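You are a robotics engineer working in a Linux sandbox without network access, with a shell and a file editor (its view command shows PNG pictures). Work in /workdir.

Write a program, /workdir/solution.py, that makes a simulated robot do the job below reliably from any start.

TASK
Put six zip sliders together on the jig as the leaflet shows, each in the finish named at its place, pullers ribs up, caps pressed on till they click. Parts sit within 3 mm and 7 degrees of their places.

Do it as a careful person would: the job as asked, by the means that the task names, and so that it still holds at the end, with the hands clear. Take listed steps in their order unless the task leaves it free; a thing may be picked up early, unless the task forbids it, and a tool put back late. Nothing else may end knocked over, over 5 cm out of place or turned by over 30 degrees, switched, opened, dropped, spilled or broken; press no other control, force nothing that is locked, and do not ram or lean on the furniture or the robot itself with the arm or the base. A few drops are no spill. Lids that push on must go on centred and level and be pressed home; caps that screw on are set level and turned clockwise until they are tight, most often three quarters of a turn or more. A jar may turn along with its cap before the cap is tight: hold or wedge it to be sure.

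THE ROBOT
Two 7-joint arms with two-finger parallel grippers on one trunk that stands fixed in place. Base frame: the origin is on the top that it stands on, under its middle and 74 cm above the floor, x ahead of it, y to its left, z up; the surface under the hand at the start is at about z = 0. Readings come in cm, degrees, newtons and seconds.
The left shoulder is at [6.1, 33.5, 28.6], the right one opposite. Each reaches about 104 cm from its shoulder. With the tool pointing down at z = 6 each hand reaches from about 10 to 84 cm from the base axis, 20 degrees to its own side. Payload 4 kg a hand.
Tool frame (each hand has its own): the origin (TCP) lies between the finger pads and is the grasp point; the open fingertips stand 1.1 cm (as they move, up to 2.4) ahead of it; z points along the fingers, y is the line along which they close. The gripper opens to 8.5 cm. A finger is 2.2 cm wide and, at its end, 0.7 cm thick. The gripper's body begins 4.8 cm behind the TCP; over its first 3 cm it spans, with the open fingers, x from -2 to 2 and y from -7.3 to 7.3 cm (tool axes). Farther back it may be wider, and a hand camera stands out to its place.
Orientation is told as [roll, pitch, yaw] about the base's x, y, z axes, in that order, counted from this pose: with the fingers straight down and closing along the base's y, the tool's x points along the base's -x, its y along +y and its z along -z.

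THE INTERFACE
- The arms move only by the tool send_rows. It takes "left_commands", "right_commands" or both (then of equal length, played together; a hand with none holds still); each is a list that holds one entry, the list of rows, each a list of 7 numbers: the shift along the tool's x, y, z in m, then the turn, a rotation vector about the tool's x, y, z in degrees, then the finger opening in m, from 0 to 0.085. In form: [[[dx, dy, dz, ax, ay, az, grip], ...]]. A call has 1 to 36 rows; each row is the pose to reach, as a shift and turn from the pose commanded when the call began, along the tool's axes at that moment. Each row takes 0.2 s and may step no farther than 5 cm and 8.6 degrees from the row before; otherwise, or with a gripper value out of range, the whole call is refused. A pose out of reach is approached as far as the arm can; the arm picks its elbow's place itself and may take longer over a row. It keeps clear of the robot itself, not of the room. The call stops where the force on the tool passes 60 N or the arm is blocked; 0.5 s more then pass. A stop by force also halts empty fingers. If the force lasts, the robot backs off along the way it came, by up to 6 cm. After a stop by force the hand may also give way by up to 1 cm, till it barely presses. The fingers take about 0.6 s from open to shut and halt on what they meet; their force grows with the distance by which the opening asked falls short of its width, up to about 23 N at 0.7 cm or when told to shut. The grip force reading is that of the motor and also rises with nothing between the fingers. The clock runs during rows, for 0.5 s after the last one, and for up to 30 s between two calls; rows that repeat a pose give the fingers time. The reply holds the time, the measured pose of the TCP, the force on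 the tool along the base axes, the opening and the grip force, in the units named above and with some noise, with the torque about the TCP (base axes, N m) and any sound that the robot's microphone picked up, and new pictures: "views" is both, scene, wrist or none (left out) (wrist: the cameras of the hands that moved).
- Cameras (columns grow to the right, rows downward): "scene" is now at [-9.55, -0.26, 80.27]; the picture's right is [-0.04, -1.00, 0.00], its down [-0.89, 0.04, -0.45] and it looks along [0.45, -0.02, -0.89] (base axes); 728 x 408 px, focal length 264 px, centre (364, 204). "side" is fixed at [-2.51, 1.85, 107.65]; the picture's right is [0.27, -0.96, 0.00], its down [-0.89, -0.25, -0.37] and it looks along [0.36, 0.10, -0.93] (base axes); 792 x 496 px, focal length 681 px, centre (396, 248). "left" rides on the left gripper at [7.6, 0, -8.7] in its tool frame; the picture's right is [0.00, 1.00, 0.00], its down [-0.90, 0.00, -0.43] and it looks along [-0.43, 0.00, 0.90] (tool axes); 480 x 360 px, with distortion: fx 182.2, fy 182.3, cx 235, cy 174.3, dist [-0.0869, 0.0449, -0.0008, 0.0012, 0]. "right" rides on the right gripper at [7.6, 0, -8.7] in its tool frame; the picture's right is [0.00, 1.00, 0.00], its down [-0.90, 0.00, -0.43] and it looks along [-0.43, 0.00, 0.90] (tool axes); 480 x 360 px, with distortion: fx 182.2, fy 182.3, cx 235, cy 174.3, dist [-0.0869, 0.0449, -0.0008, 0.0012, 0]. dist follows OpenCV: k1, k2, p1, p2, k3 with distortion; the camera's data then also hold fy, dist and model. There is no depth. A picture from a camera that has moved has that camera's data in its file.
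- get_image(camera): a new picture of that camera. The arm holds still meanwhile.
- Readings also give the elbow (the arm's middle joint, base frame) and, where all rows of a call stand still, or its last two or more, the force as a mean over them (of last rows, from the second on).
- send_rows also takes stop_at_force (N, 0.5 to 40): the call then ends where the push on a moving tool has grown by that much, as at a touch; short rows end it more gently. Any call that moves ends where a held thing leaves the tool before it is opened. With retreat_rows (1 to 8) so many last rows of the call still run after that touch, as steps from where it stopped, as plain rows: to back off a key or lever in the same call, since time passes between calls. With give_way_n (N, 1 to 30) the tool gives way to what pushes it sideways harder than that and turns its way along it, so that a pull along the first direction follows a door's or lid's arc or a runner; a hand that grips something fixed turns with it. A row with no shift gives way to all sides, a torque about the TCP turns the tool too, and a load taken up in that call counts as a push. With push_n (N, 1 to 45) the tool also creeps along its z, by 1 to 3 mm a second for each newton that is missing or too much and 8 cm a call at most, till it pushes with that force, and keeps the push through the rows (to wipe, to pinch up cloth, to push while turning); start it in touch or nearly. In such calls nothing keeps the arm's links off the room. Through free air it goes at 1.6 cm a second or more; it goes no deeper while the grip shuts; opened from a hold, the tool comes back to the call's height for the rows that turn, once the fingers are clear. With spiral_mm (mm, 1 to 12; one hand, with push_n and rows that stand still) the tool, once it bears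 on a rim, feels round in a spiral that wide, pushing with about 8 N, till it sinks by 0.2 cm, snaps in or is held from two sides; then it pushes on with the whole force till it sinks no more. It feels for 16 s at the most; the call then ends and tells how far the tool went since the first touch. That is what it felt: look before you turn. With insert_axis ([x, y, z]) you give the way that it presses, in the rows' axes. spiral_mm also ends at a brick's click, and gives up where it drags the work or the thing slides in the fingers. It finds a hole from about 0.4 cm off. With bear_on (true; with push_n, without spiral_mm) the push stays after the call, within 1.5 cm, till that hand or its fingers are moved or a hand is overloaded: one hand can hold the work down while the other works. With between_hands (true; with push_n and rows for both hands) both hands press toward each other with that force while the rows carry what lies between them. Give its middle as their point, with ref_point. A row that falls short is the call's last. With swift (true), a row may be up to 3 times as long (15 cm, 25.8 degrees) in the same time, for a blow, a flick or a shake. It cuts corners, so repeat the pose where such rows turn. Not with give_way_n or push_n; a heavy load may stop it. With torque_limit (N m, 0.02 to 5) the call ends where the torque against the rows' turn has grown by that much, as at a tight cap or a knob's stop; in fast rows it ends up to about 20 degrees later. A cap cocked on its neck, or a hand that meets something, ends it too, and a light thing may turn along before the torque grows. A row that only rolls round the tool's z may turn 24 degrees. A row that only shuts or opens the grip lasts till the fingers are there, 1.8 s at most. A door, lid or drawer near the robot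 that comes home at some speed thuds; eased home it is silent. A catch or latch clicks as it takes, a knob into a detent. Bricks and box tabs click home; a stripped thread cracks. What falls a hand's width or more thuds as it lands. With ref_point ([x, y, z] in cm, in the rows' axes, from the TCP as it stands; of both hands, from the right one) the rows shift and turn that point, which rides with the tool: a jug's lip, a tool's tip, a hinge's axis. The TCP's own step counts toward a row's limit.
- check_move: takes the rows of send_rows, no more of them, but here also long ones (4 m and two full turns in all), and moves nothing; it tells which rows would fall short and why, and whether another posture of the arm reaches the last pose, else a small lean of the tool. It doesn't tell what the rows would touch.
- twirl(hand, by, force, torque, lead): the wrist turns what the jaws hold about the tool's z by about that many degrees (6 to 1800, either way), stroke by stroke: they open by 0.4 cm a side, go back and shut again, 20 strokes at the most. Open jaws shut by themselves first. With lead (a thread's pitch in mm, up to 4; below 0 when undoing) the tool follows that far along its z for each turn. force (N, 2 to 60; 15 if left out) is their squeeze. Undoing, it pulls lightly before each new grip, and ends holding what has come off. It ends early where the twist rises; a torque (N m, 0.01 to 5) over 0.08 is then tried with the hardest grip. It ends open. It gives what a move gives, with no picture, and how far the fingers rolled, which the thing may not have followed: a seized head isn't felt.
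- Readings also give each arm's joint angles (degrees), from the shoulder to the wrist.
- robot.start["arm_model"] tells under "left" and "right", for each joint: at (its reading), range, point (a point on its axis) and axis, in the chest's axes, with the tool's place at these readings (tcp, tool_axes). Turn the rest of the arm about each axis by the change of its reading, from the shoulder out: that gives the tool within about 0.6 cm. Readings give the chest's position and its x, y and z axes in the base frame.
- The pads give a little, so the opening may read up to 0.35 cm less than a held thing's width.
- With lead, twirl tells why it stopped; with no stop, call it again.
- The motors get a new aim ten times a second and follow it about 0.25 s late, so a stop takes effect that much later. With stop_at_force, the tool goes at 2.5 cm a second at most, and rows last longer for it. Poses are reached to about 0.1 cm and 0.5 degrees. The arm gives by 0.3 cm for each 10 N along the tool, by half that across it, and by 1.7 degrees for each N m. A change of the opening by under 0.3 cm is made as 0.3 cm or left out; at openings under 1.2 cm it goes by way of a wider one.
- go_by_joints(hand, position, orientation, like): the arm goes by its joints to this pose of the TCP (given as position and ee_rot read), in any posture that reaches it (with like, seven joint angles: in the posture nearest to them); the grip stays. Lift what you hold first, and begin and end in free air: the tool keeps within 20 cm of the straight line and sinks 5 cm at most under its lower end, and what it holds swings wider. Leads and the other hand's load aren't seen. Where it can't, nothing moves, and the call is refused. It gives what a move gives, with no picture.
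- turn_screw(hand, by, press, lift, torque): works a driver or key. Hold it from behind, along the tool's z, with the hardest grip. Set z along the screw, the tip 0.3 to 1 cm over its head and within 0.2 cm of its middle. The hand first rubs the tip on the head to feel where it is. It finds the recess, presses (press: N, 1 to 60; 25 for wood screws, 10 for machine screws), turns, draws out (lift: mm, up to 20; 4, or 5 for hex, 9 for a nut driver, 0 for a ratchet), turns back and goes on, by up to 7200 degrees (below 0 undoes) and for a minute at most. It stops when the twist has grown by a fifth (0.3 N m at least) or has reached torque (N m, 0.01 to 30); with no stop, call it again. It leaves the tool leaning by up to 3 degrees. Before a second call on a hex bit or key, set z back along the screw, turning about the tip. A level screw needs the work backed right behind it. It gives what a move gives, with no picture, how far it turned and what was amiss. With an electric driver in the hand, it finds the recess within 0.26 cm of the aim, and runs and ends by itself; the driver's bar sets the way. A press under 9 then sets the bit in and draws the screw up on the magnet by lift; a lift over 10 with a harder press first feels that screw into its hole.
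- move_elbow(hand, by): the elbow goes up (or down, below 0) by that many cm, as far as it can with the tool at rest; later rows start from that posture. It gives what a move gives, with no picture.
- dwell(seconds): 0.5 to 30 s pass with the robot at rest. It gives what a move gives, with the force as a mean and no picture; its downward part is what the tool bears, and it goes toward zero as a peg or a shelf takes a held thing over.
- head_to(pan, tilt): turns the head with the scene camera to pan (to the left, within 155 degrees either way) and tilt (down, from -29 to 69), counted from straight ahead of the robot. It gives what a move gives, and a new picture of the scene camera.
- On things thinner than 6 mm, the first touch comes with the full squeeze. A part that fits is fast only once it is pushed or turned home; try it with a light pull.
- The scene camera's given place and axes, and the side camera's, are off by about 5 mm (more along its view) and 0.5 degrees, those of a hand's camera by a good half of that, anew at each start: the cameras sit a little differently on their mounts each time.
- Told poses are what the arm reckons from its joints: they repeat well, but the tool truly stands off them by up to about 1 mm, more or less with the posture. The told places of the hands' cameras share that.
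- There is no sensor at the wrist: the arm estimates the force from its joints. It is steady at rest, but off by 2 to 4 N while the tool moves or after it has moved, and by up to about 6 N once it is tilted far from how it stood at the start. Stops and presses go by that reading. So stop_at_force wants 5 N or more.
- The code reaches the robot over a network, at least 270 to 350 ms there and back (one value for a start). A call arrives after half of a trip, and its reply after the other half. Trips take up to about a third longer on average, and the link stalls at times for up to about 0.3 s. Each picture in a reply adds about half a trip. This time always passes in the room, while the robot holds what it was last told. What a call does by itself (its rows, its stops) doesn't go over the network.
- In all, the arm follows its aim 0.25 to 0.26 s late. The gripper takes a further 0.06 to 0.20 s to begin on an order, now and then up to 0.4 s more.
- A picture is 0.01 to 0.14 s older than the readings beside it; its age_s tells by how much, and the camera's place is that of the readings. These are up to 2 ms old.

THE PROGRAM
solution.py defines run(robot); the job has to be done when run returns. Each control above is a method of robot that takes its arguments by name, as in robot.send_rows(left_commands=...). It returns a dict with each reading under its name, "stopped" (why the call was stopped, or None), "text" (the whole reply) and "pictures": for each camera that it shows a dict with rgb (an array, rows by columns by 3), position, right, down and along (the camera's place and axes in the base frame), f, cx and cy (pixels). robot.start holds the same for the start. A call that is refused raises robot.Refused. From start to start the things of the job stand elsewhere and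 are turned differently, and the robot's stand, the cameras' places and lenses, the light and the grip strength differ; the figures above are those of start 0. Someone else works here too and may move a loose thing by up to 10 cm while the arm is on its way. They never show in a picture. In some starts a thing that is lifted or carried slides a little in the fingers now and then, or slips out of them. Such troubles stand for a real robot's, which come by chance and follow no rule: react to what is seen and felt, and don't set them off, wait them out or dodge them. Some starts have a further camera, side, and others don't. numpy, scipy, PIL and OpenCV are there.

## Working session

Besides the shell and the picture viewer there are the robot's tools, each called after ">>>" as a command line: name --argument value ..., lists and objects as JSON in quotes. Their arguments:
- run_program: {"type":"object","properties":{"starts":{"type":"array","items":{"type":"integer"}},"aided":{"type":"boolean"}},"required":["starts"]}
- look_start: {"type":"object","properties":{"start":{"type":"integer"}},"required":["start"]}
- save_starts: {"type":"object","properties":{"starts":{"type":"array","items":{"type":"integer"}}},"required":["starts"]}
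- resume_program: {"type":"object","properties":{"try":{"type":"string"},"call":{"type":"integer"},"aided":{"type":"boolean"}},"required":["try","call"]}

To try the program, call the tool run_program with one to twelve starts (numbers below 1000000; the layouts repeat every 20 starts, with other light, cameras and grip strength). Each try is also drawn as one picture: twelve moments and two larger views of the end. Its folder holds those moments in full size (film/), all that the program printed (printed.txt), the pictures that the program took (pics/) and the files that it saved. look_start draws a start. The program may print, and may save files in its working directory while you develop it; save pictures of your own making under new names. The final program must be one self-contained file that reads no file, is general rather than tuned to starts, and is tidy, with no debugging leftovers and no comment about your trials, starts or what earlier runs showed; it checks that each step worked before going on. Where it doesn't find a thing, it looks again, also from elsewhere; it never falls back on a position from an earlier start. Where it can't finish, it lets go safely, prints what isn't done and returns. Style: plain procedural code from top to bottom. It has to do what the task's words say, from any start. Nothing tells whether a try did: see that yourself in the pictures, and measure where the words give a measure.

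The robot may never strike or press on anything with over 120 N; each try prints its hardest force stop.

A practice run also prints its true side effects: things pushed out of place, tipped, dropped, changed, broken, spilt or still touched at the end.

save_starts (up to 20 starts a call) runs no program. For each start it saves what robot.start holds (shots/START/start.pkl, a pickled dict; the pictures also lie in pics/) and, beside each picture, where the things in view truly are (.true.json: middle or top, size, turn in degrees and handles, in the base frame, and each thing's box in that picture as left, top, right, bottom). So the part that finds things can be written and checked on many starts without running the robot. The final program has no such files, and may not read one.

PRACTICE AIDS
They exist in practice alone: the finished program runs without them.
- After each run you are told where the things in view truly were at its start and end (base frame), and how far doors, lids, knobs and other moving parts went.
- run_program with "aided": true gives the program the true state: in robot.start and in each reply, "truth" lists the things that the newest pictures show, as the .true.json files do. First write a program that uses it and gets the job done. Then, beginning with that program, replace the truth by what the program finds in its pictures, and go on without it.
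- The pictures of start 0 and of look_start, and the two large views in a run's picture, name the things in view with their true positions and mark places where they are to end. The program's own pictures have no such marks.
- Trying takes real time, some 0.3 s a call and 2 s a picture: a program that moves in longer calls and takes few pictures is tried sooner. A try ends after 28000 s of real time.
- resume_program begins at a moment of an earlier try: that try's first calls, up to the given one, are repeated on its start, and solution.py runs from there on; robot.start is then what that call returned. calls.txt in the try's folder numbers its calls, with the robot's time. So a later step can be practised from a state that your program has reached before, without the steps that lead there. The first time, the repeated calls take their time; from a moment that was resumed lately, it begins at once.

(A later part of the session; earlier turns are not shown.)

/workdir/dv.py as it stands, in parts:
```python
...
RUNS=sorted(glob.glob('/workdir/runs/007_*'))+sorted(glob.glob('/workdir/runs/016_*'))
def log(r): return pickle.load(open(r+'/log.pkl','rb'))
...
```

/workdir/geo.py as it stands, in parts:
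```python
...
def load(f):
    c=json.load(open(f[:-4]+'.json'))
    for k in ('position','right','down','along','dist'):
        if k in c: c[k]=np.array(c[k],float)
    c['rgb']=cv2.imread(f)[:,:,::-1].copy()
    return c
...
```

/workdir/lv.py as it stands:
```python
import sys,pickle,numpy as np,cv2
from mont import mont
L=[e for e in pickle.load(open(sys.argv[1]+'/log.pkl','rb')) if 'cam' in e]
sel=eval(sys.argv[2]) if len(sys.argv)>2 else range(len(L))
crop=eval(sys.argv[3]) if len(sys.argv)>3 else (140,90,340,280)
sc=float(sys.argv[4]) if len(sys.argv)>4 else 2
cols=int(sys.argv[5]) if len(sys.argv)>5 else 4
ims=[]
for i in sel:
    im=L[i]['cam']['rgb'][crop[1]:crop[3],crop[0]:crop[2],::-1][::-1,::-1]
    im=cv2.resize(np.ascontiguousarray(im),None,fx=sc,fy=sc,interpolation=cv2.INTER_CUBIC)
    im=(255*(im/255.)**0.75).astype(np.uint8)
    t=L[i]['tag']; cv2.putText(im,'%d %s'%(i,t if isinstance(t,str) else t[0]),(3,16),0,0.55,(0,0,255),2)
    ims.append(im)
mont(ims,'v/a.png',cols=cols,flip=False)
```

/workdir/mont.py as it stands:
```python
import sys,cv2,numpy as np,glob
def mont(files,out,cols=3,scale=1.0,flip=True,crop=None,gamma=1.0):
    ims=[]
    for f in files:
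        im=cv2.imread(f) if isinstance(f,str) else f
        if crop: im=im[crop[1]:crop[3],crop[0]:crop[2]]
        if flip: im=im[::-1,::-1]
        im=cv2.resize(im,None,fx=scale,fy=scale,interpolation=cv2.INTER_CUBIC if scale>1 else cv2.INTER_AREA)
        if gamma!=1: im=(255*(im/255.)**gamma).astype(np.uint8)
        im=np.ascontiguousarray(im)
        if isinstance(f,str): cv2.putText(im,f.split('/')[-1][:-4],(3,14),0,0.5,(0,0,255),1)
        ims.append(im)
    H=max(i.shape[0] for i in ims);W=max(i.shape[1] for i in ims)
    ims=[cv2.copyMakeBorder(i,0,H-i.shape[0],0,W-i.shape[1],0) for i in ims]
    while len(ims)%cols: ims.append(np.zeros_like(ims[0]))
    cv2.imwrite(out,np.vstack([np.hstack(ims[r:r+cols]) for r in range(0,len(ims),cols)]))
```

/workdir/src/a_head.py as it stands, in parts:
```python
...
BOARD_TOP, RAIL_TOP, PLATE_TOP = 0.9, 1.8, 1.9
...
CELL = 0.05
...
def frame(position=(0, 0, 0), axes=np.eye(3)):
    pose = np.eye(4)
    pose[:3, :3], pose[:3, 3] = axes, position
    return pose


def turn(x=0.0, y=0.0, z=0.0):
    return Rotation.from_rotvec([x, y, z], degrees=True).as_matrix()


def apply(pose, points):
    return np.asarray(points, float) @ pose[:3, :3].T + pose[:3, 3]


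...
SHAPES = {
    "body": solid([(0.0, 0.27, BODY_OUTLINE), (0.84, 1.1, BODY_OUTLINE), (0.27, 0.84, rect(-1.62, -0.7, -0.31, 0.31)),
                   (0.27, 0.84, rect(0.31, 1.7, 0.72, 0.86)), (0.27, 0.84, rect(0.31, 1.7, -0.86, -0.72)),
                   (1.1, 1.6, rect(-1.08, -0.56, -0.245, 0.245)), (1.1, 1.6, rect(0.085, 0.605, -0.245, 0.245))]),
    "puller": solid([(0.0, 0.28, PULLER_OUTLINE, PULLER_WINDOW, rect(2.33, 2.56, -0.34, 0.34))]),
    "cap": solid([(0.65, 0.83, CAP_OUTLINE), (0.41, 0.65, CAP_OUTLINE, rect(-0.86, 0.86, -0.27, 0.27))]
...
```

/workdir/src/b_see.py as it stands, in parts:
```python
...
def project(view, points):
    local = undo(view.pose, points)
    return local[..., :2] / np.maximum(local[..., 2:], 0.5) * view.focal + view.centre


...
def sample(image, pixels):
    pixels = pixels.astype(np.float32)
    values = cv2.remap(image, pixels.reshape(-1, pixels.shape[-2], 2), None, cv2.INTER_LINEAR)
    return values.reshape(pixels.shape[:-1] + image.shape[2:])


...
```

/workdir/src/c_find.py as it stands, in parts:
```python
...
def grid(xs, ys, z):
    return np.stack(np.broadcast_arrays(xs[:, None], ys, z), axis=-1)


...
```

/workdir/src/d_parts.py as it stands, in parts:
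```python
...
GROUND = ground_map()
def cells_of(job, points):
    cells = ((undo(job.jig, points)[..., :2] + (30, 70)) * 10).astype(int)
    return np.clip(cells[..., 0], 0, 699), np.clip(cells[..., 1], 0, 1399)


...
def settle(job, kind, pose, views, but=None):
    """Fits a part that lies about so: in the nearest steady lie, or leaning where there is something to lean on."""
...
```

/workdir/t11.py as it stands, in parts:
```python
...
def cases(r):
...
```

```bash
cd /workdir; grep -n -A22 "PLAN.* cap" runs/017_start44/printed.txt | cut -c1-170 | head -230
```

```text
55:PLAN t362 c134 0 gold cap [43.3, -37.77, 1.3] y41 t0 right w0.9 o2.5 cost 0.3 lean 0 FIT
56-  holder [-0.08 -0.02 -0.  ] [0.41 0.49 0.37]
57-  seat p93 body [-0.08, -0.04, -0.0] [-0.0, -0.0, -0.0] s5.1 [0.62, 0.55, 0.61] T[g [0.05, -0.09, -0.0] y0 t0]
58-  check 0.09 [0.66]
59-  shut c142 [43.38, -37.87, 3.51] F [0.9, -0.9, -0.2] w 0.92 
60-  !! call 144 right [30.69, 7.59, 8.62] aim [30.7, 7.6, 8.6] stopped in row 13 (right hand): the held thing left the tool; the comm []
61-lost cap [[30.7, 7.6, 6.4], [37.0, -15.1, 3.9], [43.3, -37.8, 1.3]]
62-  examine p100 [31.2, -1.1] cap [31.46, -0.78, 2.32] y13 t180 LEAN s4.6 [0.53, 0.58, 0.45] 
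63:PLAN t410 c151 0 gold cap [45.08, -31.68, 1.31] y158 t0 right w0.9 o2.5 cost 1.8 lean 0 FIT
64-  check 0.14 [0.65]
65-  shut c156 [45.15, -31.65, 3.46] F [0.5, 1.6, 0.3] w 0.92 
66-  !! call 159 right [30.71, 7.63, 8.55] aim [30.7, 7.6, 8.6] stopped in row 8 (right hand): the held thing left the tool; the comma []
67-lost cap [[30.8, 7.6, 6.4], [37.9, -12.0, 3.9], [45.1, -31.7, 1.3]]
68-  examine p107 [36.8, 10.1] None
69-  examine p113 [36.7, -23.1] None
70-  examine p119 [49.7, -38.9] None
71-  examine p122 [36.7, -22.7] cap [36.11, -23.03, 1.66] y0 t12 LEAN s0.9 [0.65, 0.41, 0.47] 
72:PLAN t509 c183 0 gold cap [23.6, -33.58, 1.31] y75 t0 right w2.1 o3.7 cost 13.7 lean 20 stop [27.21, 4.85, 2.35] y-180 t0
73-  check 0.22 [0.64]
74-  shut c187 [24.08, -33.75, 3.58] F [1.9, 0.7, 1.1] w 2.08 
75-  set down c190 [27.21, 5.45, 4.57] F [0.5, 1.1, -0.3] w 2.08 
76-  again p126 [27.2, 4.9] cap [27.09, 5.06, 2.31] y0 t0 flat s1.5 [0.45, 0.47, 0.4] T[b [0.11, 0.04, -0.01] y-180 t0]
77:PLAN t542 c195 0 gold cap [27.09, 5.06, 2.31] y0 t0 right w0.9 o2.5 cost 0.4 lean 0 FIT
78-  check 0.15 [0.51]
79-  shut c199 [27.15, 5.05, 4.55] F [1.6, -0.6, -1.7] w 0.92 
80-  in hand p128 [0.17, 0.0, -0.03] [0.0, -1.6, 0.0] s1.0 [0.83] T[b [0.12, 0.01, 0.01] y-180 t0]
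81-  over [-0.01 -0.02  0.67] c204 [30.76, 7.57, 6.33] F [1.4, -0.4, -1.5] w 0.92 
82-  press 0.10 c205 [30.77, 7.6, 6.13] F [-0.5, -2.7, 10.2] w 0.92 
83-  press 0.35 c206 [30.76, 7.6, 6.12] F [-0.9, -3.9, 14.2] w 0.92 
84-  press 0.70 c211 [30.66, 7.61, 6.21] F [-3.7, -4.1, 13.8] w 0.0 SNAP
85-  seat p131 cap [0.01, 0.03, -0.11] [0.7, 0.5, 0.6] s2.6 [0.62, 0.78, 0.57] T[b [0.08, -0.11, 0.1] y-180 t0]
86-  holder [-0.02  0.   -0.  ] [0.43 0.46 0.42]
87-  seat p131 body [-0.1, -0.06, -0.0] [-0.0, -0.0, -0.3] s3.5 [0.45, 0.64, 0.6] T[g [0.01, -0.11, -0.0] y0 t0]
88-PLAN t582 c215 1 black body [41.19, 19.34, 1.67] y102 t0 right w1.7 o3.3 cost 7.5 lean 0 stop [27.22, 2.05, 2.74] y0 t0
89-  check 0.05 [0.72]
90-  shut c219 [40.84, 20.82, 3.55] F [-0.8, 1.2, -1.3] w 1.73 
91-  !! call 221 right [40.5, 20.2, 7.89] aim [28.7, 2.1, 6.5] stopped in row 2 (right hand): the held thing left the tool; the comma []
92-lost body [[40.7, 18.7, 6.0]]
93-  examine p138 [41.4, 18.1] body [41.1, 19.24, 1.68] y102 t0 flat s7.1 [0.68, 0.75, 0.73] T[b [0.0, -0.04, 0.02] y102 t0]
94-PLAN t614 c228 1 black body [41.1, 19.24, 1.68] y102 t0 right w1.7 o3.3 cost 7.5 lean 0 stop [27.22, 2.05, 2.74] y0 t0
95-  check 0.06 [0.74]
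96-  shut c233 [40.76, 20.75, 3.39] F [0.0, 0.3, -1.8] w 1.73 
97-  set down c236 [28.72, 2.05, 4.48] F [0.8, -1.0, -0.6] w 1.73 
98-  again p142 [27.2, 2.1] body [27.18, 2.15, 2.69] y0 t0 flat s5.6 [0.5, 0.52, 0.53] T[b [0.02, -0.05, 0.01] y0 t0]
99-PLAN t647 c241 1 black body [27.18, 2.15, 2.69] y0 t0 right w1.7 o3.3 cost 0.3 lean 0 FIT
--
208:PLAN t1133 c434 1 black cap [34.4, -29.07, 1.31] y11 t0 right w0.9 o2.5 cost 0.2 lean 0 FIT
209-  holder [-0.09 -0.02 -0.  ] [0.3  0.42 0.37]
210-  seat p212 body [-0.07, -0.04, -0.0] [0.0, -0.0, 1.4] s2.7 [0.56, 0.32, 0.52] T[b [0.03, -0.1, -0.0] y1 t0]
211-  check 0.14 [0.7]
212-  shut c442 [34.41, -29.07, 3.54] F [0.5, 1.1, -0.8] w 0.92 
213-  in hand p214 [0.16, -0.0, -0.02] [-0.1, -2.8, -0.0] s0.8 [0.74] T[b [0.07, 0.01, 0.09] y1 t1]
214-  over [-0.   -0.06  0.72] c447 [30.74, 1.94, 6.36] F [-0.8, -0.3, 1.2] w 0.92 
215-  press 0.10 c448 [30.74, 1.99, 6.07] F [-2.9, -2.1, 10.6] w 0.92 
216-  press 0.35 c449 [30.73, 2.0, 6.05] F [-4.0, -3.6, 17.2] w 0.92 
217-  press 0.70 c454 [30.72, 2.03, 6.21] F [-1.9, -1.5, 14.3] w 0.0 SNAP
218-  seat p217 cap [0.05, -0.02, 0.06] [-0.2, -0.2, 0.5] s0.7 [0.36, 0.29, 0.19] T[b [0.03, -0.07, -0.08] y0 t0]
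219-  again p220 [30.7, 2.0] None
220-lost cap [[30.7, 2.0, 3.8]]
221-  examine p226 [33.0, 0.1] cap [33.62, -0.19, 2.32] y14 t180 LEAN s4.3 [0.54, 0.73, 0.42] 
222:PLAN t1224 c468 2 silver cap [38.33, -35.52, 1.3] y124 t0 right w0.9 o2.5 cost 2.2 lean 0 FIT
223-  holder [-0.09  0.01 -0.  ] [0.31 0.51 0.31]
224-  seat p229 body [-0.09, -0.05, 0.0] [0.0, -0.0, 0.1] s5.4 [0.65, 0.58, 0.53] T[s [0.15, -0.02, -0.0] y0 t0]
225-  check 0.06 [0.5]
226-  shut c476 [38.34, -35.58, 3.51] F [-0.2, -0.4, -0.7] w 0.92 
227-  in hand p231 [-0.08, 0.0, -0.0] [-0.0, -3.1, 0.0] s0.8 [0.62] T[s [-0.09, 0.04, 0.04] y-180 t0]
228-  over [ 0.   -0.02  0.71] c481 [30.66, -3.6, 6.34] F [0.5, 1.0, -2.0] w 0.92 
229-  press 0.10 c482 [30.68, -3.6, 6.13] F [-2.8, -3.0, 13.8] w 0.92 
230-  press 0.35 c483 [30.67, -3.59, 6.09] F [-3.6, -3.7, 17.5] w 0.92 
231-  press 0.70 c488 [30.73, -3.55, 6.19] F [-0.6, -2.3, 16.1] w 0.0 SNAP
232-  seat p234 cap [0.02, 0.01, -0.04] [-1.3, -0.8, -2.3] s2.0 [0.54, 0.46, 0.53] T[s [-0.02, -0.14, 0.02] y178 t0]
233-  holder [-0.01  0.03  0.  ] [0.29 0.38 0.41]
234-  seat p234 body [-0.16, -0.07, 0.0] [0.0, -0.0, -1.0] s4.0 [0.5, 0.68, 0.77] T[s [0.05, -0.12, -0.0] y-1 t0]
235:PLAN t1290 c492 4 silver cap [20.78, -22.84, 0.92] y153 t42 left w2.1 o3.7 cost 18.6 lean 18 stop [27.26, -17.55, 2.36] y-180 t0
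236-  check 0.1 [0.59]
237-  shut c498 [20.08, -22.51, 3.04] F [-1.2, -0.8, -0.7] w 2.21 
238-  set down c501 [27.25, -17.39, 4.72] F [-0.2, -0.6, -0.9] w 2.21 
239-  again p238 [27.2, -17.5] cap [27.34, -17.37, 2.3] y3 t0 flat s3.0 [0.42, 0.57, 0.5] 
240:PLAN t1330 c506 4 silver cap [27.34, -17.37, 2.3] y3 t0 left w0.9 o2.5 cost 0.6 lean 0 FIT
241-  check 0.05 [0.63]
242-  shut c510 [27.33, -17.33, 4.46] F [-0.6, -0.3, -0.6] w 0.92 
243-  in hand p240 [0.05, 0.0, 0.02] [0.0, -3.0, 0.0] s1.0 [0.88] 
244-  over [-0.   -0.08  0.68] c515 [30.8, -14.95, 6.26] F [-0.3, -0.4, -1.2] w 0.92 
245-  press 0.10 c516 [30.81, -14.86, 5.68] F [-2.3, 0.8, 3.4] w 0.92 
246-  press 0.35 c517 [30.81, -14.86, 5.67] F [-3.1, 2.8, 7.7] w 0.92 
247-  press 0.70 c522 [30.83, -15.02, 6.31] F [-3.7, 2.4, 13.6] w 0.0 
248-  press 0.95 c523 [30.82, -14.98, 6.21] F [-4.9, 2.4, 16.3] w 0.0 SNAP
249-  seat p243 cap [-0.03, -0.02, -0.13] [0.0, 0.7, -1.4] s1.7 [0.34, 0.57, 0.63] 
250-  holder [-0.02 -0.06 -0.  ] [0.44 0.41 0.5 ]
251-  seat p243 body [-0.06, -0.02, -0.0] [0.0, -0.0, 0.8] s4.1 [0.55, 0.6, 0.8] T[s [0.03, 0.02, -0.0] y0 t0]
252-END t 1376.7 calls 527 pictures 244 cpu 157
253-Not done: the black cap at place 2 from the left.
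254-Not done: the black cap at place 4 from the left.
255-Not done: the gold cap at place 6 from the left.
```

```bash
cd /workdir; sed -n 26,75p runs/017_start42/printed.txt | cut -c1-170; free -m; cat /sys/fs/cgroup/memory.max 2>/dev/null; nproc
```

```text
body [('g', -0.2, 1.4), ('s', 0.4, 0.0), ('s', 0.3, 0.0), ('b', -1.3, 0.0), ('g', -0.5, 1.7), ('b', -1.3, 0.0)]
puller [('s', 0.3, 0.0), ('g', -0.3, 1.6), ('b', -0.9, 0.0), ('g', -0.2, 1.6), ('s', 0.4, 0.0), ('b', -1.0, 0.0)]
cap [('g', -0.3, 1.5), ('s', 0.4, 0.0), ('b', -1.0, 0.0), ('g', -0.4, 1.5), ('b', -1.0, 0.0), ('s', 0.2, 0.0)]
PLAN t239 c85 0 gold body [25.23, 18.66, 1.67] y-54 t0 left w1.7 o3.3 cost 7.4 lean 0 stop [27.23, 7.5, 2.74] y0 t0
  check 0.02 [0.68]
  shut c90 [26.07, 17.44, 3.48] F [0.7, -0.8, 0.6] w 1.76 
  set down c93 [28.67, 7.49, 4.51] F [-0.3, 0.3, 1.0] w 1.76 
  again p69 [27.2, 7.5] body [27.28, 7.52, 2.7] y1 t0 flat s7.1 [0.6, 0.58, 0.53] T[g [0.02, -0.02, 0.0] y1 t0]
PLAN t272 c98 0 gold body [27.28, 7.52, 2.7] y1 t0 left w1.7 o3.3 cost 0.2 lean 0 FIT
  holder [-0.    0.04  0.  ] [0.34 0.55 0.6 ]
  check 0.01 [0.74]
  shut c102 [28.76, 7.56, 4.54] F [0.3, 0.1, 1.0] w 1.76 
  lined up 0.03 c103 [28.76, 7.52, 4.55] F [1.2, -0.1, 3.6] w 1.76 
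  slid short 0.04 c104 [32.57, 7.56, 4.51] F [-5.8, 0.1, 6.0] w 1.76 
  seat p73 body [-0.11, 0.04, -0.0] [0.0, -0.0, -0.6] s8.1 [0.66, 0.59, 0.75] T[g [-0.02, -0.09, 0.0] y-1 t0]
  holder [-0.01  0.05  0.  ] [0.53 0.6  0.54]
  seat p73 body [-0.1, 0.03, -0.0] [0.0, -0.0, -0.6] s8.1 [0.66, 0.59, 0.75] T[g [-0.02, -0.09, 0.0] y-1 t0]
PLAN t298 c110 0 gold puller [44.54, 1.21, 1.9] y-3 t0 left w1.7 o3.3 cost 9.9 lean 15 FIT
  check 0.04 [0.75]
  shut c114 [44.36, 1.23, 4.23] F [0.6, -1.2, 1.5] w 1.66 
  in hand p75 [-0.13, 0.01, -0.04] [-0.0, -0.5, 0.0] s5.3 [0.71] T[g [-0.08, 0.04, 0.05] y0 t0]
  laid c119 [33.37, 7.56, 5.52] F [-0.2, 0.0, 0.6] w 1.66 
  seat p78 puller [-0.11, 0.03, -0.02] [-0.1, 1.0, -0.1] s11.6 [0.7, 0.68, 0.69] T[g [-0.04, -0.0, 0.08] y0 t0]
  holder [-0.02  0.04  0.  ] [0.48 0.55 0.54]
  seat p78 body [-0.08, 0.07, -0.0] [-0.0, -0.0, 1.6] s4.5 [0.49, 0.43, 0.79] T[g [-0.04, -0.12, 0.0] y-1 t0]
PLAN t325 c124 0 gold cap [41.97, -29.06, 1.31] y-174 t0 right w0.9 o2.5 cost 1.8 lean 0 FIT
  holder [-0.05  0.04  0.  ] [0.39 0.58 0.39]
  seat p81 body [-0.09, 0.0, -0.0] [-0.0, -0.0, -0.1] s5.5 [0.73, 0.56, 0.6] T[g [0.0, -0.05, 0.0] y-1 t0]
  check 0.08 [0.67]
  shut c132 [42.02, -29.06, 3.47] F [1.3, 0.6, 0.8] w 0.93 
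  in hand p83 [-0.05, 0.0, -0.0] [0.0, 5.5, 0.0] s0.6 [0.46] T[g [0.01, 0.01, -0.05] y-180 t0]
  over [ 0.02 -0.    0.73] c138 [30.73, 7.55, 6.31] F [2.2, 2.7, 0.1] w 0.93 
  press 0.10 c139 [30.65, 7.59, 5.71] F [1.9, 1.8, 4.8] w 0.93 
  press 0.35 c140 [30.65, 7.59, 5.7] F [1.2, -0.4, 11.3] w 0.93 
  press 0.70 c145 [30.74, 7.56, 6.36] F [0.1, -0.8, 14.2] w 0.0 
  press 0.95 c146 [30.75, 7.57, 6.35] F [-0.3, -1.9, 18.3] w 0.0 
  press 1.20 c147 [30.76, 7.58, 6.34] F [-0.9, -3.5, 24.5] w 0.0 
  seat p86 cap [0.03, 0.06, 0.2] [0.8, -2.7, -2.4] s1.8 [0.5, 0.65, 0.39] T[g [-0.06, -0.1, -0.01] y-180 t0]
  holder [-0.06  0.03 -0.  ] [0.4  0.51 0.45]
  seat p86 body [-0.1, -0.03, -0.0] [-0.0, -0.0, 0.5] s3.7 [0.81, 0.7, 0.58] T[g [0.03, -0.01, 0.0] y0 t0]
PLAN t386 c151 1 black body [35.24, 22.26, 1.69] y-125 t0 left w1.7 o3.3 cost 7.5 lean 0 stop [27.23, 1.9, 2.74] y0 t0
  check 0.05 [0.71]
  shut c157 [34.44, 21.01, 3.47] F [-0.5, -0.4, 0.4] w 1.73 
  set down c160 [28.7, 1.94, 4.53] F [0.4, -0.9, -0.8] w 1.73 
  again p90 [27.2, 1.9] body [27.25, 1.95, 2.7] y0 t0 flat s5.3 [0.57, 0.54, 0.42] T[b [0.05, -0.05, 0.0] y0 t0]
PLAN t421 c165 1 black body [27.25, 1.95, 2.7] y0 t0 left w1.7 o3.3 cost 0.3 lean 0 FIT
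  holder [-0.01  0.05  0.  ] [0.39 0.44 0.53]
  check 0.03 [0.57]
  shut c169 [28.78, 1.99, 4.53] F [0.3, 0.1, 1.5] w 1.76 
  lined up 0.12 c170 [28.78, 1.84, 4.53] F [-0.3, 1.4, 2.9] w 1.76 
               total        used        free      shared  buff/cache   available
Mem:            3984         306        3702          13         196        3678
Swap:              0           0           0
2
```

View /workdir/runs/017_start44/film.png

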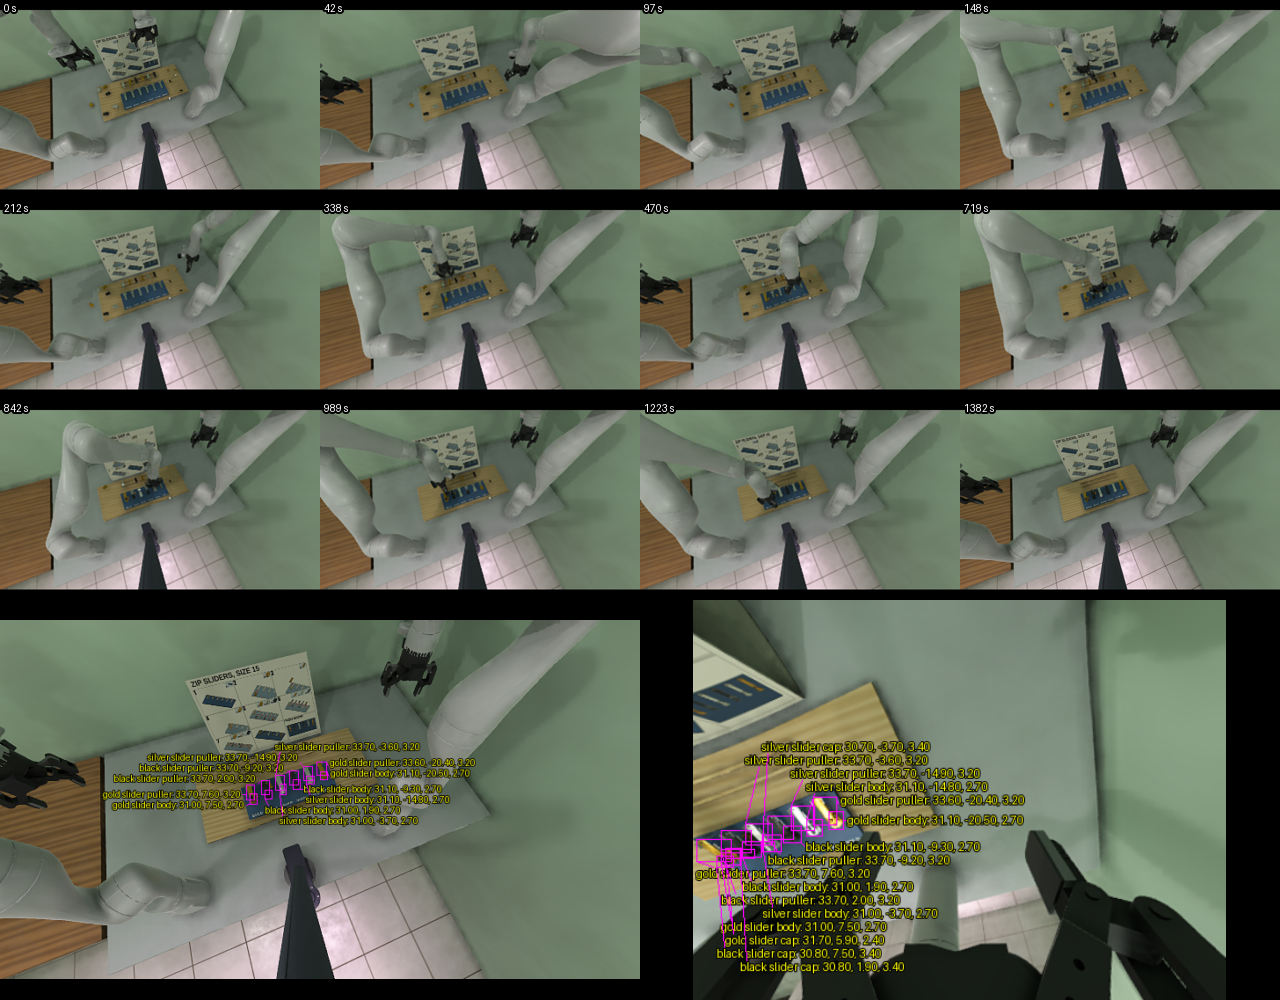

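```bash
cd /workdir; grep -h -A5 "in hand" runs/017_start4*/printed.txt | grep -E "in hand|seat p.* (puller|body)" | cut -c1-140 | head -40; grep -h "seat p.* body" runs/017_start4*/printed.txt | awk '{print $4,$5,$(NF-4),$(NF-3)}' | tr -d '[],' | awk '{a+=$1;b+=$2;c+=$3;d+=$4;n++} END{print a/n,b/n,c/n,d/n,n}'
```

```text
  in hand p75 [-0.13, 0.01, -0.04] [-0.0, -0.5, 0.0] s5.3 [0.71] T[g [-0.08, 0.04, 0.05] y0 t0]
  seat p78 puller [-0.11, 0.03, -0.02] [-0.1, 1.0, -0.1] s11.6 [0.7, 0.68, 0.69] T[g [-0.04, -0.0, 0.08] y0 t0]
  seat p78 body [-0.08, 0.07, -0.0] [-0.0, -0.0, 1.6] s4.5 [0.49, 0.43, 0.79] T[g [-0.04, -0.12, 0.0] y-1 t0]
  in hand p83 [-0.05, 0.0, -0.0] [0.0, 5.5, 0.0] s0.6 [0.46] T[g [0.01, 0.01, -0.05] y-180 t0]
  in hand p87 [-0.01, 0.01, -0.06] [0.0, 0.6, 0.3] s6.1 [0.69] T[g [0.02, 0.01, 0.05] y0 t0]
  seat p90 puller [0.01, 0.01, -0.01] [0.3, 0.9, -0.2] s11.1 [0.67, 0.69, 0.71] T[g [-0.05, 0.05, 0.07] y0 t0]
  seat p90 body [-0.04, 0.04, -0.0] [-0.0, -0.0, 1.2] s4.4 [0.62, 0.44, 0.75] T[g [-0.03, -0.06, -0.0] y0 t0]
  in hand p128 [0.17, 0.0, -0.03] [0.0, -1.6, 0.0] s1.0 [0.83] T[b [0.12, 0.01, 0.01] y-180 t0]
  in hand p183 [-0.04, 0.01, -0.02] [0.0, 0.5, 0.0] s5.1 [0.58] T[b [-0.05, 0.01, 0.01] y0 t0]
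  seat p186 puller [-0.02, 0.0, -0.02] [-0.2, 0.7, -0.8] s4.5 [0.43, 0.49, 0.37] T[b [0.05, 0.02, 0.08] y0 t0]
  seat p186 body [-0.06, -0.0, -0.0] [-0.0, -0.0, 1.3] s2.7 [0.57, 0.43, 0.52] T[b [-0.03, -0.07, -0.0] y1 t0]
  in hand p188 [0.04, -0.0, -0.03] [-0.0, 1.9, 0.1] s5.6 [0.71] T[s [-0.02, 0.01, 0.01] y0 t0]
  seat p191 puller [0.04, 0.05, -0.07] [-0.4, 0.7, -0.3] s11.7 [0.77, 0.74, 0.63] T[s [0.01, 0.01, 0.13] y0 t0]
  seat p191 body [-0.06, -0.03, -0.0] [-0.0, -0.0, 0.1] s6.1 [0.83, 0.81, 0.6] T[s [-0.07, -0.08, -0.0] y0 t0]
  in hand p196 [0.06, 0.01, -0.03] [0.0, 0.5, 0.2] s5.8 [0.62] T[b [0.07, 0.06, 0.02] y0 t1]
  seat p199 puller [0.09, 0.1, 0.06] [-2.0, 0.2, -1.9] s5.2 [0.5, 0.47, 0.44] T[b [-0.04, -0.11, 0.0] y-2 t0]
  seat p199 body [-0.08, -0.07, -0.0] [0.0, -0.0, 0.8] s3.8 [0.55, 0.49, 0.55] T[b [-0.03, -0.11, -0.0] y1 t0]
  in hand p201 [-0.07, 0.01, -0.02] [0.0, -0.9, -0.3] s6.6 [0.76] T[s [-0.04, 0.05, 0.09] y-1 t0]
  seat p204 puller [0.01, -0.01, -0.06] [0.3, 1.0, -0.3] s11.3 [0.67, 0.73, 0.69] T[s [0.03, -0.01, 0.12] y0 t0]
  seat p204 body [-0.05, -0.06, -0.0] [-0.0, -0.0, -0.3] s5.6 [0.72, 0.57, 0.78] T[s [-0.05, -0.03, -0.0] y0 t0]
  in hand p206 [0.06, -0.0, -0.04] [-0.0, 2.3, 0.1] s5.3 [0.67] T[g [0.04, -0.01, -0.01] y0 t0]
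  seat p209 puller [-0.01, 0.04, -0.1] [-0.7, 1.2, -0.2] s10.7 [0.75, 0.71, 0.64] T[g [-0.06, 0.03, 0.16] y0 t0]
  seat p209 body [-0.08, -0.05, -0.0] [-0.0, -0.0, 0.5] s6.1 [0.85, 0.73, 0.52] T[g [0.02, -0.06, -0.0] y0 t0]
  in hand p214 [0.16, -0.0, -0.02] [-0.1, -2.8, -0.0] s0.8 [0.74] T[b [0.07, 0.01, 0.09] y1 t1]
  in hand p231 [-0.08, 0.0, -0.0] [-0.0, -3.1, 0.0] s0.8 [0.62] T[s [-0.09, 0.04, 0.04] y-180 t0]
  in hand p240 [0.05, 0.0, 0.02] [0.0, -3.0, 0.0] s1.0 [0.88] 
-0.0818421 -0.00894737 -0.00605263 -0.0628947 38
```

```bash
cd /workdir; python lv.py runs/017_start44 "[75,83,128,214,231,240,102,103,104,215,216,217]" "(150,120,330,280)" 2 4 2>&1 | tail -2; python - <<'E'
import pickle
L=pickle.load(open('/workdir/runs/017_start44/log.pkl','rb'))
print([(i,e['held'][0]) for i,e in enumerate(L) if 'held' in e])
E
```

```text
[(87, 'puller'), (128, 'cap'), (183, 'puller'), (188, 'puller'), (196, 'puller'), (201, 'puller'), (206, 'puller'), (214, 'cap'), (231, 'cap'), (240, 'cap')]
```

```bash
cd /workdir; python lv.py runs/017_start44 "[87,128,214,231,102,103,104,240,215,216,217,243]" "(150,130,330,280)" 2 4
```

```text
(no output)
```

View /workdir/v/a.png

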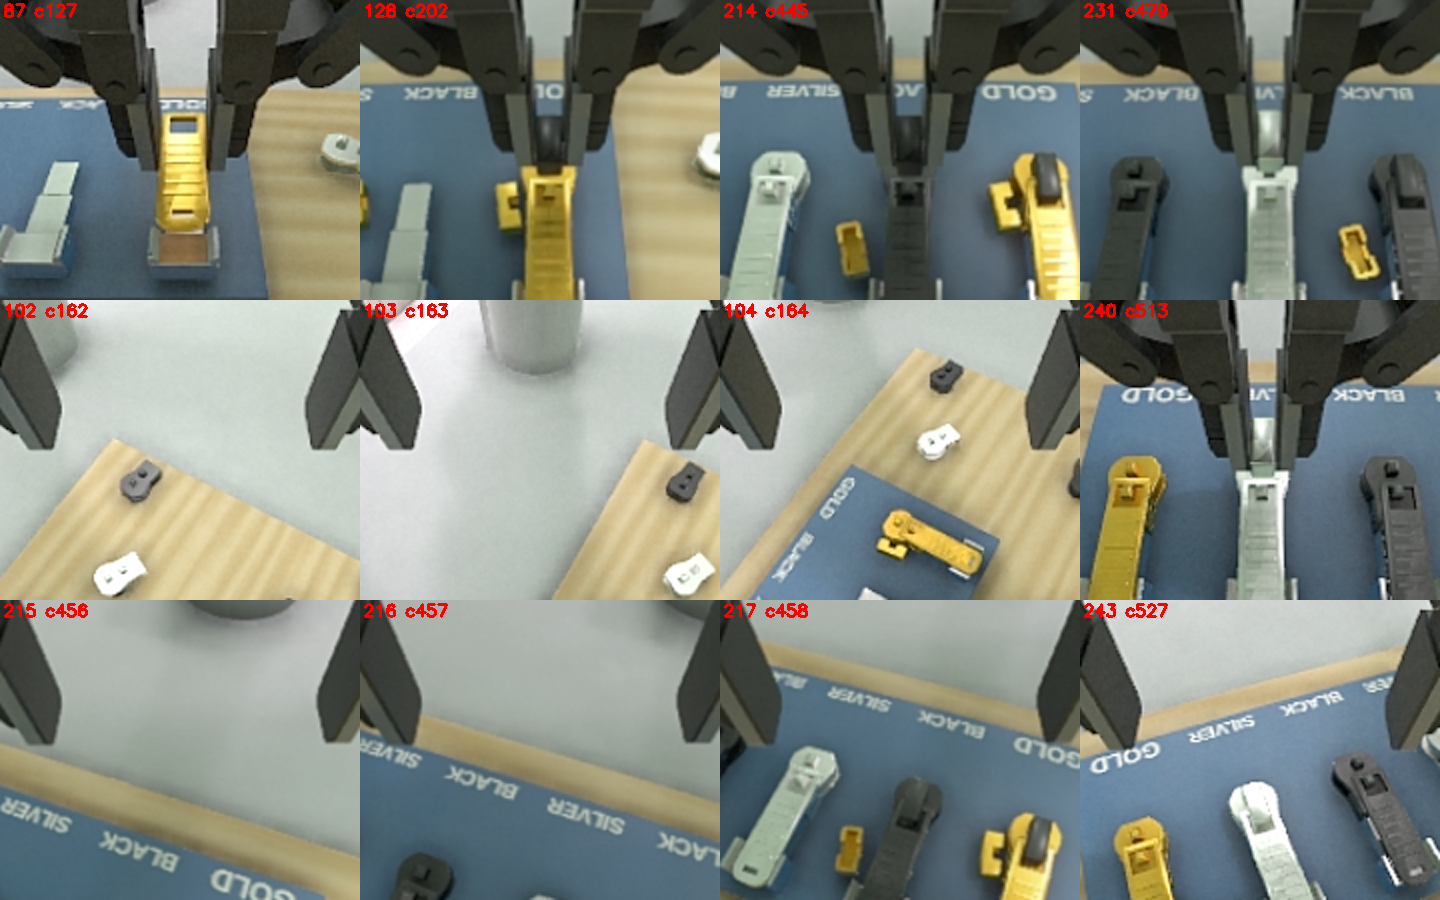

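```bash
cd /workdir; df -h . | tail -1; du -sh runs; cat t11.py; cat t14.py; ls runs
```

```text
/dev/vda        252G  2.3G   79G   3% /
778M	runs
from dv import *
from multiprocessing import Pool
J=pickle.load(open('jigs.pkl','rb'))
def cases(r):
    L=log(r); M,jig=J[r]; job=fake_job(jig); out=[]
    for t in L[-1]['things']:
        E={e['tag'][0]:e for e in L if isinstance(e['tag'],tuple) and e['tag'][1]['centre']==t['centre']}
        if len(E)<2: continue
        V={k:make_view(e['cam'],e['tool'],M[e['hand']],e['width']) for k,e in E.items()}
        # follow movers
        now=[min([u for u in e['truth'] if u['name']==t['name']] or [t],key=lambda u:apart(u['centre'],t['centre'])) for e in E.values()]
        if max(apart(u['centre'],t['centre']) for u in now)>.15: continue
        out.append((t,V))
    return job,out
def err(f,t):
    d=apply(f.pose,SHAPES[f.kind].middle)-t['centre']; dy=wrap(heading(f.pose[:,0])-t['yaw']-90)
    if f.kind=='cap': dy=wrap(2*dy)/2
    return d,dy,angle_between(f.pose[:3,2],(0,0,1))
def one(r):
    job,C=cases(r); rng=np.random.default_rng(1); res=[]
    for t,V in C:
        t0=time.time()
        views=list(V.values())
        F=identify(job,np.add(t['centre'],[*rng.uniform(-1,1,2),0]),views,('body','cap'))
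        F[0].colour=colour_of(job,F[0],views); res.append((r,t,F,time.time()-t0))
    return res
if __name__=='__main__':
    R=sum(Pool(2).map(one,RUNS),[]); pickle.dump(R,open('ident.pkl','wb'))
    good=[]
    for i,(r,t,F,dt) in enumerate(R):
        f=F[0]; d,dy,tilt=err(f,t)
        ok=f.kind in t['name'] and np.linalg.norm(d[:2])<.25 and (abs(dy)<4 or t['tilt']) and abs(tilt-t['tilt'])<7
        if ok and not t['tilt']: good.append((f.kind=='cap',*d,dy,f.score,min(f.shares),max(f.shares),f.flat,dt)); continue
        print(i,r[-7:],t['name'][:1],t['name'][-4:],t['tilt'],'OK' if ok else 'BAD',f.kind,d,round(dy),round(tilt),round(f.score,1),np.array(f.shares))
    g=np.array(good,float)
    for c in (0,1):
        x=g[g[:,0]==c,1:]; print(len(x),'mean',x.mean(0),'sd',x.std(0),'min',x.min(0),sep='\n')
# planner on the true layouts
from dv import *
import json
def layout(s):
    T={}
    for f in glob.glob(f'shots/{s}/**/*.true.json',recursive=True):
        d=json.load(open(f)); d=d if isinstance(d,list) else d.get('things',d.get('truth'))
        for t in d: T[(t['name'],tuple(t['centre']))]=t
    P=[t['centre'] for t in T.values() if 'puller' in t['name']]
    return frame((P[0][0]-11.7,max(p[1] for p in P)-13.1,1.9)),[t for t in T.values() if 'slider' in t['name']]
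for s in eval(sys.argv[1]):
    jig,T=layout(s); job=fake_job(jig)
    for t in T:
        if t['tilt']>3: continue
        kind=t['name'].split()[-1]; ax=turn(z=t['yaw']+90); pose=frame(np.array(t['centre'])-ax@SHAPES[kind].middle,ax)
        pose[2,3]=min((0,.9,1.8),key=lambda z:abs(z-pose[2,3]))
        job.parts.append(SimpleNamespace(kind=kind,pose=pose,flat=True,finish=t['name'].split()[0],seated=False,failures=0,hand='left' if kind!='cap' else 'right'))
    out=[];t0=time.time()
    for p in job.parts:
        for i,pl in enumerate(job.places):
            if pl.finish!=p.finish: continue
            plan=plan_grip(job,p,pl)
            if plan is None: out.append('NONE %s %s'%(p.kind,undo(jig,middle_of(p))))
            elif plan.cost>{'body':12,'cap':5,'puller':9}[p.kind]: out.append('%s%d:%.0f%s'%(p.kind[0],i,plan.cost,plan.hand[0]))
    print(s,round(time.time()-t0),*out)
002_start0
003_start16
004_start9
005_start16
006_start6
007_start1
007_start9
008_start9
009_start9
010_start9
011_start9
012_start9
013_start9
014_start9
015_start9
016_start20
016_start23
016_start25
016_start27
016_start32
016_start35
016_start37
016_start39
017_start42
017_start44
```

```bash
cd /workdir; cat > t15.py <<'E'
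from t11 import *
def one(r):
    job,C=cases(r); res=[]
    for t,V in C:
        if t['tilt']>3: continue
        kind=t['name'].split()[-1]; views=list(V.values())
        ax=turn(z=t['yaw']+90); pose=frame(np.array(t['centre'])-ax@SHAPES[kind].middle,ax)
        f=settle(job,kind,pose,views)
        shape=SHAPES[kind]
        cells = shape.low + (np.argwhere(shape.filled[::3, ::3, ::3]) * 3 + 0.5) * CELL
        points = apply(f.pose, shape.middle + 0.75 * (cells - shape.middle))
        row=[]
        for v in views:
            c=np.log(np.median(sample(v.rgb,project(v,points)),axis=0)+4.)
            g=apply(job.jig,grid(np.arange(-11,17,1.),np.arange(-32,32,1.),0.)).reshape(-1,3); g[:,2]=GROUND[cells_of(job,g)]
            px=project(v,g); ok=sample(v.free,px)>.9
            col=np.log(sample(v.rgb,px)+4.)
            b=np.median(col[ok&(g[:,2]==BOARD_TOP)],axis=0); p=np.median(col[ok&(g[:,2]==PLATE_TOP)],axis=0) if (ok&(g[:,2]==PLATE_TOP)).any() else b*np.nan
            row.append([c.mean(),c[0]-c[2],c.mean()-np.log(np.median(v.image[v.free>0,0])+4),c.mean()-b.mean(),b[0]-b[2],b.mean(),p.mean(),p[0]-p[2]])
        res.append((r,t['name'],np.nanmedian(row,axis=0),f.score,np.mean(f.shares)))
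    return res
R=sum(Pool(2).map(one,RUNS),[])
print('raw yellow relmed relboard boardyellow boardbright platebright plateyellow score share')
for fin in('gold','silver','black'):
  for k in ('body','cap'):
    x=np.array([[*a[2],a[3],a[4]] for a in R if fin in a[1] and k in a[1]])
    print(fin,k,len(x),'\n',np.nanmin(x,0),'\n',np.nanmax(x,0))
E
python t15.py 2>&1 | grep -v Warn
```

```text
  res.append((r,t['name'],np.nanmedian(row,axis=0),f.score,np.mean(f.shares)))
  res.append((r,t['name'],np.nanmedian(row,axis=0),f.score,np.mean(f.shares)))
raw yellow relmed relboard boardyellow boardbright platebright plateyellow score share
gold body 15 
 [ 4.27  0.98 -0.61 -0.53  0.41  4.5   4.23 -0.67  5.84  0.62] 
 [ 5.14  1.7   0.14  0.36  0.69  5.08  4.61 -0.26  8.72  0.79]
gold cap 10 
 [ 4.33  1.32 -0.39 -0.39  0.41  4.64  4.39 -0.57  1.86  0.52] 
 [ 4.79  1.69 -0.09 -0.15  0.67  5.    4.8  -0.22  2.88  0.64]
silver body 14 
 [ 4.84 -0.03  0.01  0.04  0.38  4.66  4.04 -0.61  5.19  0.48] 
 [ 5.47  0.21  0.71  0.64  0.69  5.03  4.7  -0.17  8.21  0.81]
silver cap 9 
 [ 4.99 -0.04  0.28  0.24  0.39  4.64  4.29 -0.53  2.34  0.53] 
 [ 5.45  0.21  0.54  0.53  0.68  5.03  4.88 -0.24  3.72  0.81]
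black body 17 
 [ 3.37 -0.08 -1.44 -1.27  0.41  4.55  4.09 -0.6   3.38  0.57] 
 [ 4.56  0.24 -0.44 -0.3   0.69  5.02  4.57 -0.38  6.53  0.73]
black cap 17 
 [ 3.67 -0.06 -1.34 -1.41  0.33  4.6   4.37 -0.58  1.14  0.45] 
 [ 4.34  0.24 -0.64 -0.58  0.67  5.02  5.03 -0.1   2.88  0.68]
```

```bash
cd /workdir; cat > t15.py <<'E'
from t11 import *
def one(r):
    job,C=cases(r); res=[]
    for t,V in C:
        if t['tilt']>3: continue
        kind=t['name'].split()[-1]; views=list(V.values())
        ax=turn(z=t['yaw']+90); pose=frame(np.array(t['centre'])-ax@SHAPES[kind].middle,ax)
        f=settle(job,kind,pose,views)
        shape=SHAPES[kind]
        cells = shape.low + (np.argwhere(shape.filled[::3, ::3, ::3]) * 3 + 0.5) * CELL
        points = apply(f.pose, shape.middle + 0.75 * (cells - shape.middle))
        row=[]
        for v in views:
            c=np.log(sample(v.image,project(v,points))[:,0]+4.)
            g=apply(job.jig,grid(np.arange(-11,17,1.),np.arange(-32,32,1.),0.)).reshape(-1,3); g[:,2]=GROUND[cells_of(job,g)]
            px=project(v,g); ok=sample(v.free,px)>.9
            col=np.log(sample(v.rgb,px)+4.)
            b=np.median(col[ok&(g[:,2]==BOARD_TOP)],axis=0).mean()
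            m=np.log(np.median(v.image[v.free>0,0])+4)
            row.append([np.percentile(c,q)-ref for ref in(b,m) for q in(10,30,50)])
        res.append((r,t['name'],np.r_[np.min(row,axis=0),np.mean(row,axis=0)],len(views)))
    return res
R=sum(Pool(2).map(one,RUNS),[])
lo=np.min([a[2] for a in R if 'silver' in a[1]],0); hi=np.max([a[2] for a in R if 'black' in a[1]],0)
print(lo,hi,lo-hi,sep='\n'); print(np.bincount([a[3] for a in R]))
E
python t15.py 2>&1 | grep -v Warn
```

```text
[-0.3  -0.2  -0.13 -0.33 -0.23 -0.16 -0.07  0.07  0.12 -0.14  0.    0.05]
[-1.03 -0.93 -0.75 -1.01 -0.89 -0.71 -1.   -0.71 -0.6  -0.98 -0.81 -0.6 ]
[0.73 0.72 0.62 0.68 0.66 0.56 0.93 0.78 0.71 0.84 0.81 0.65]
[ 0  0  0 82]
```

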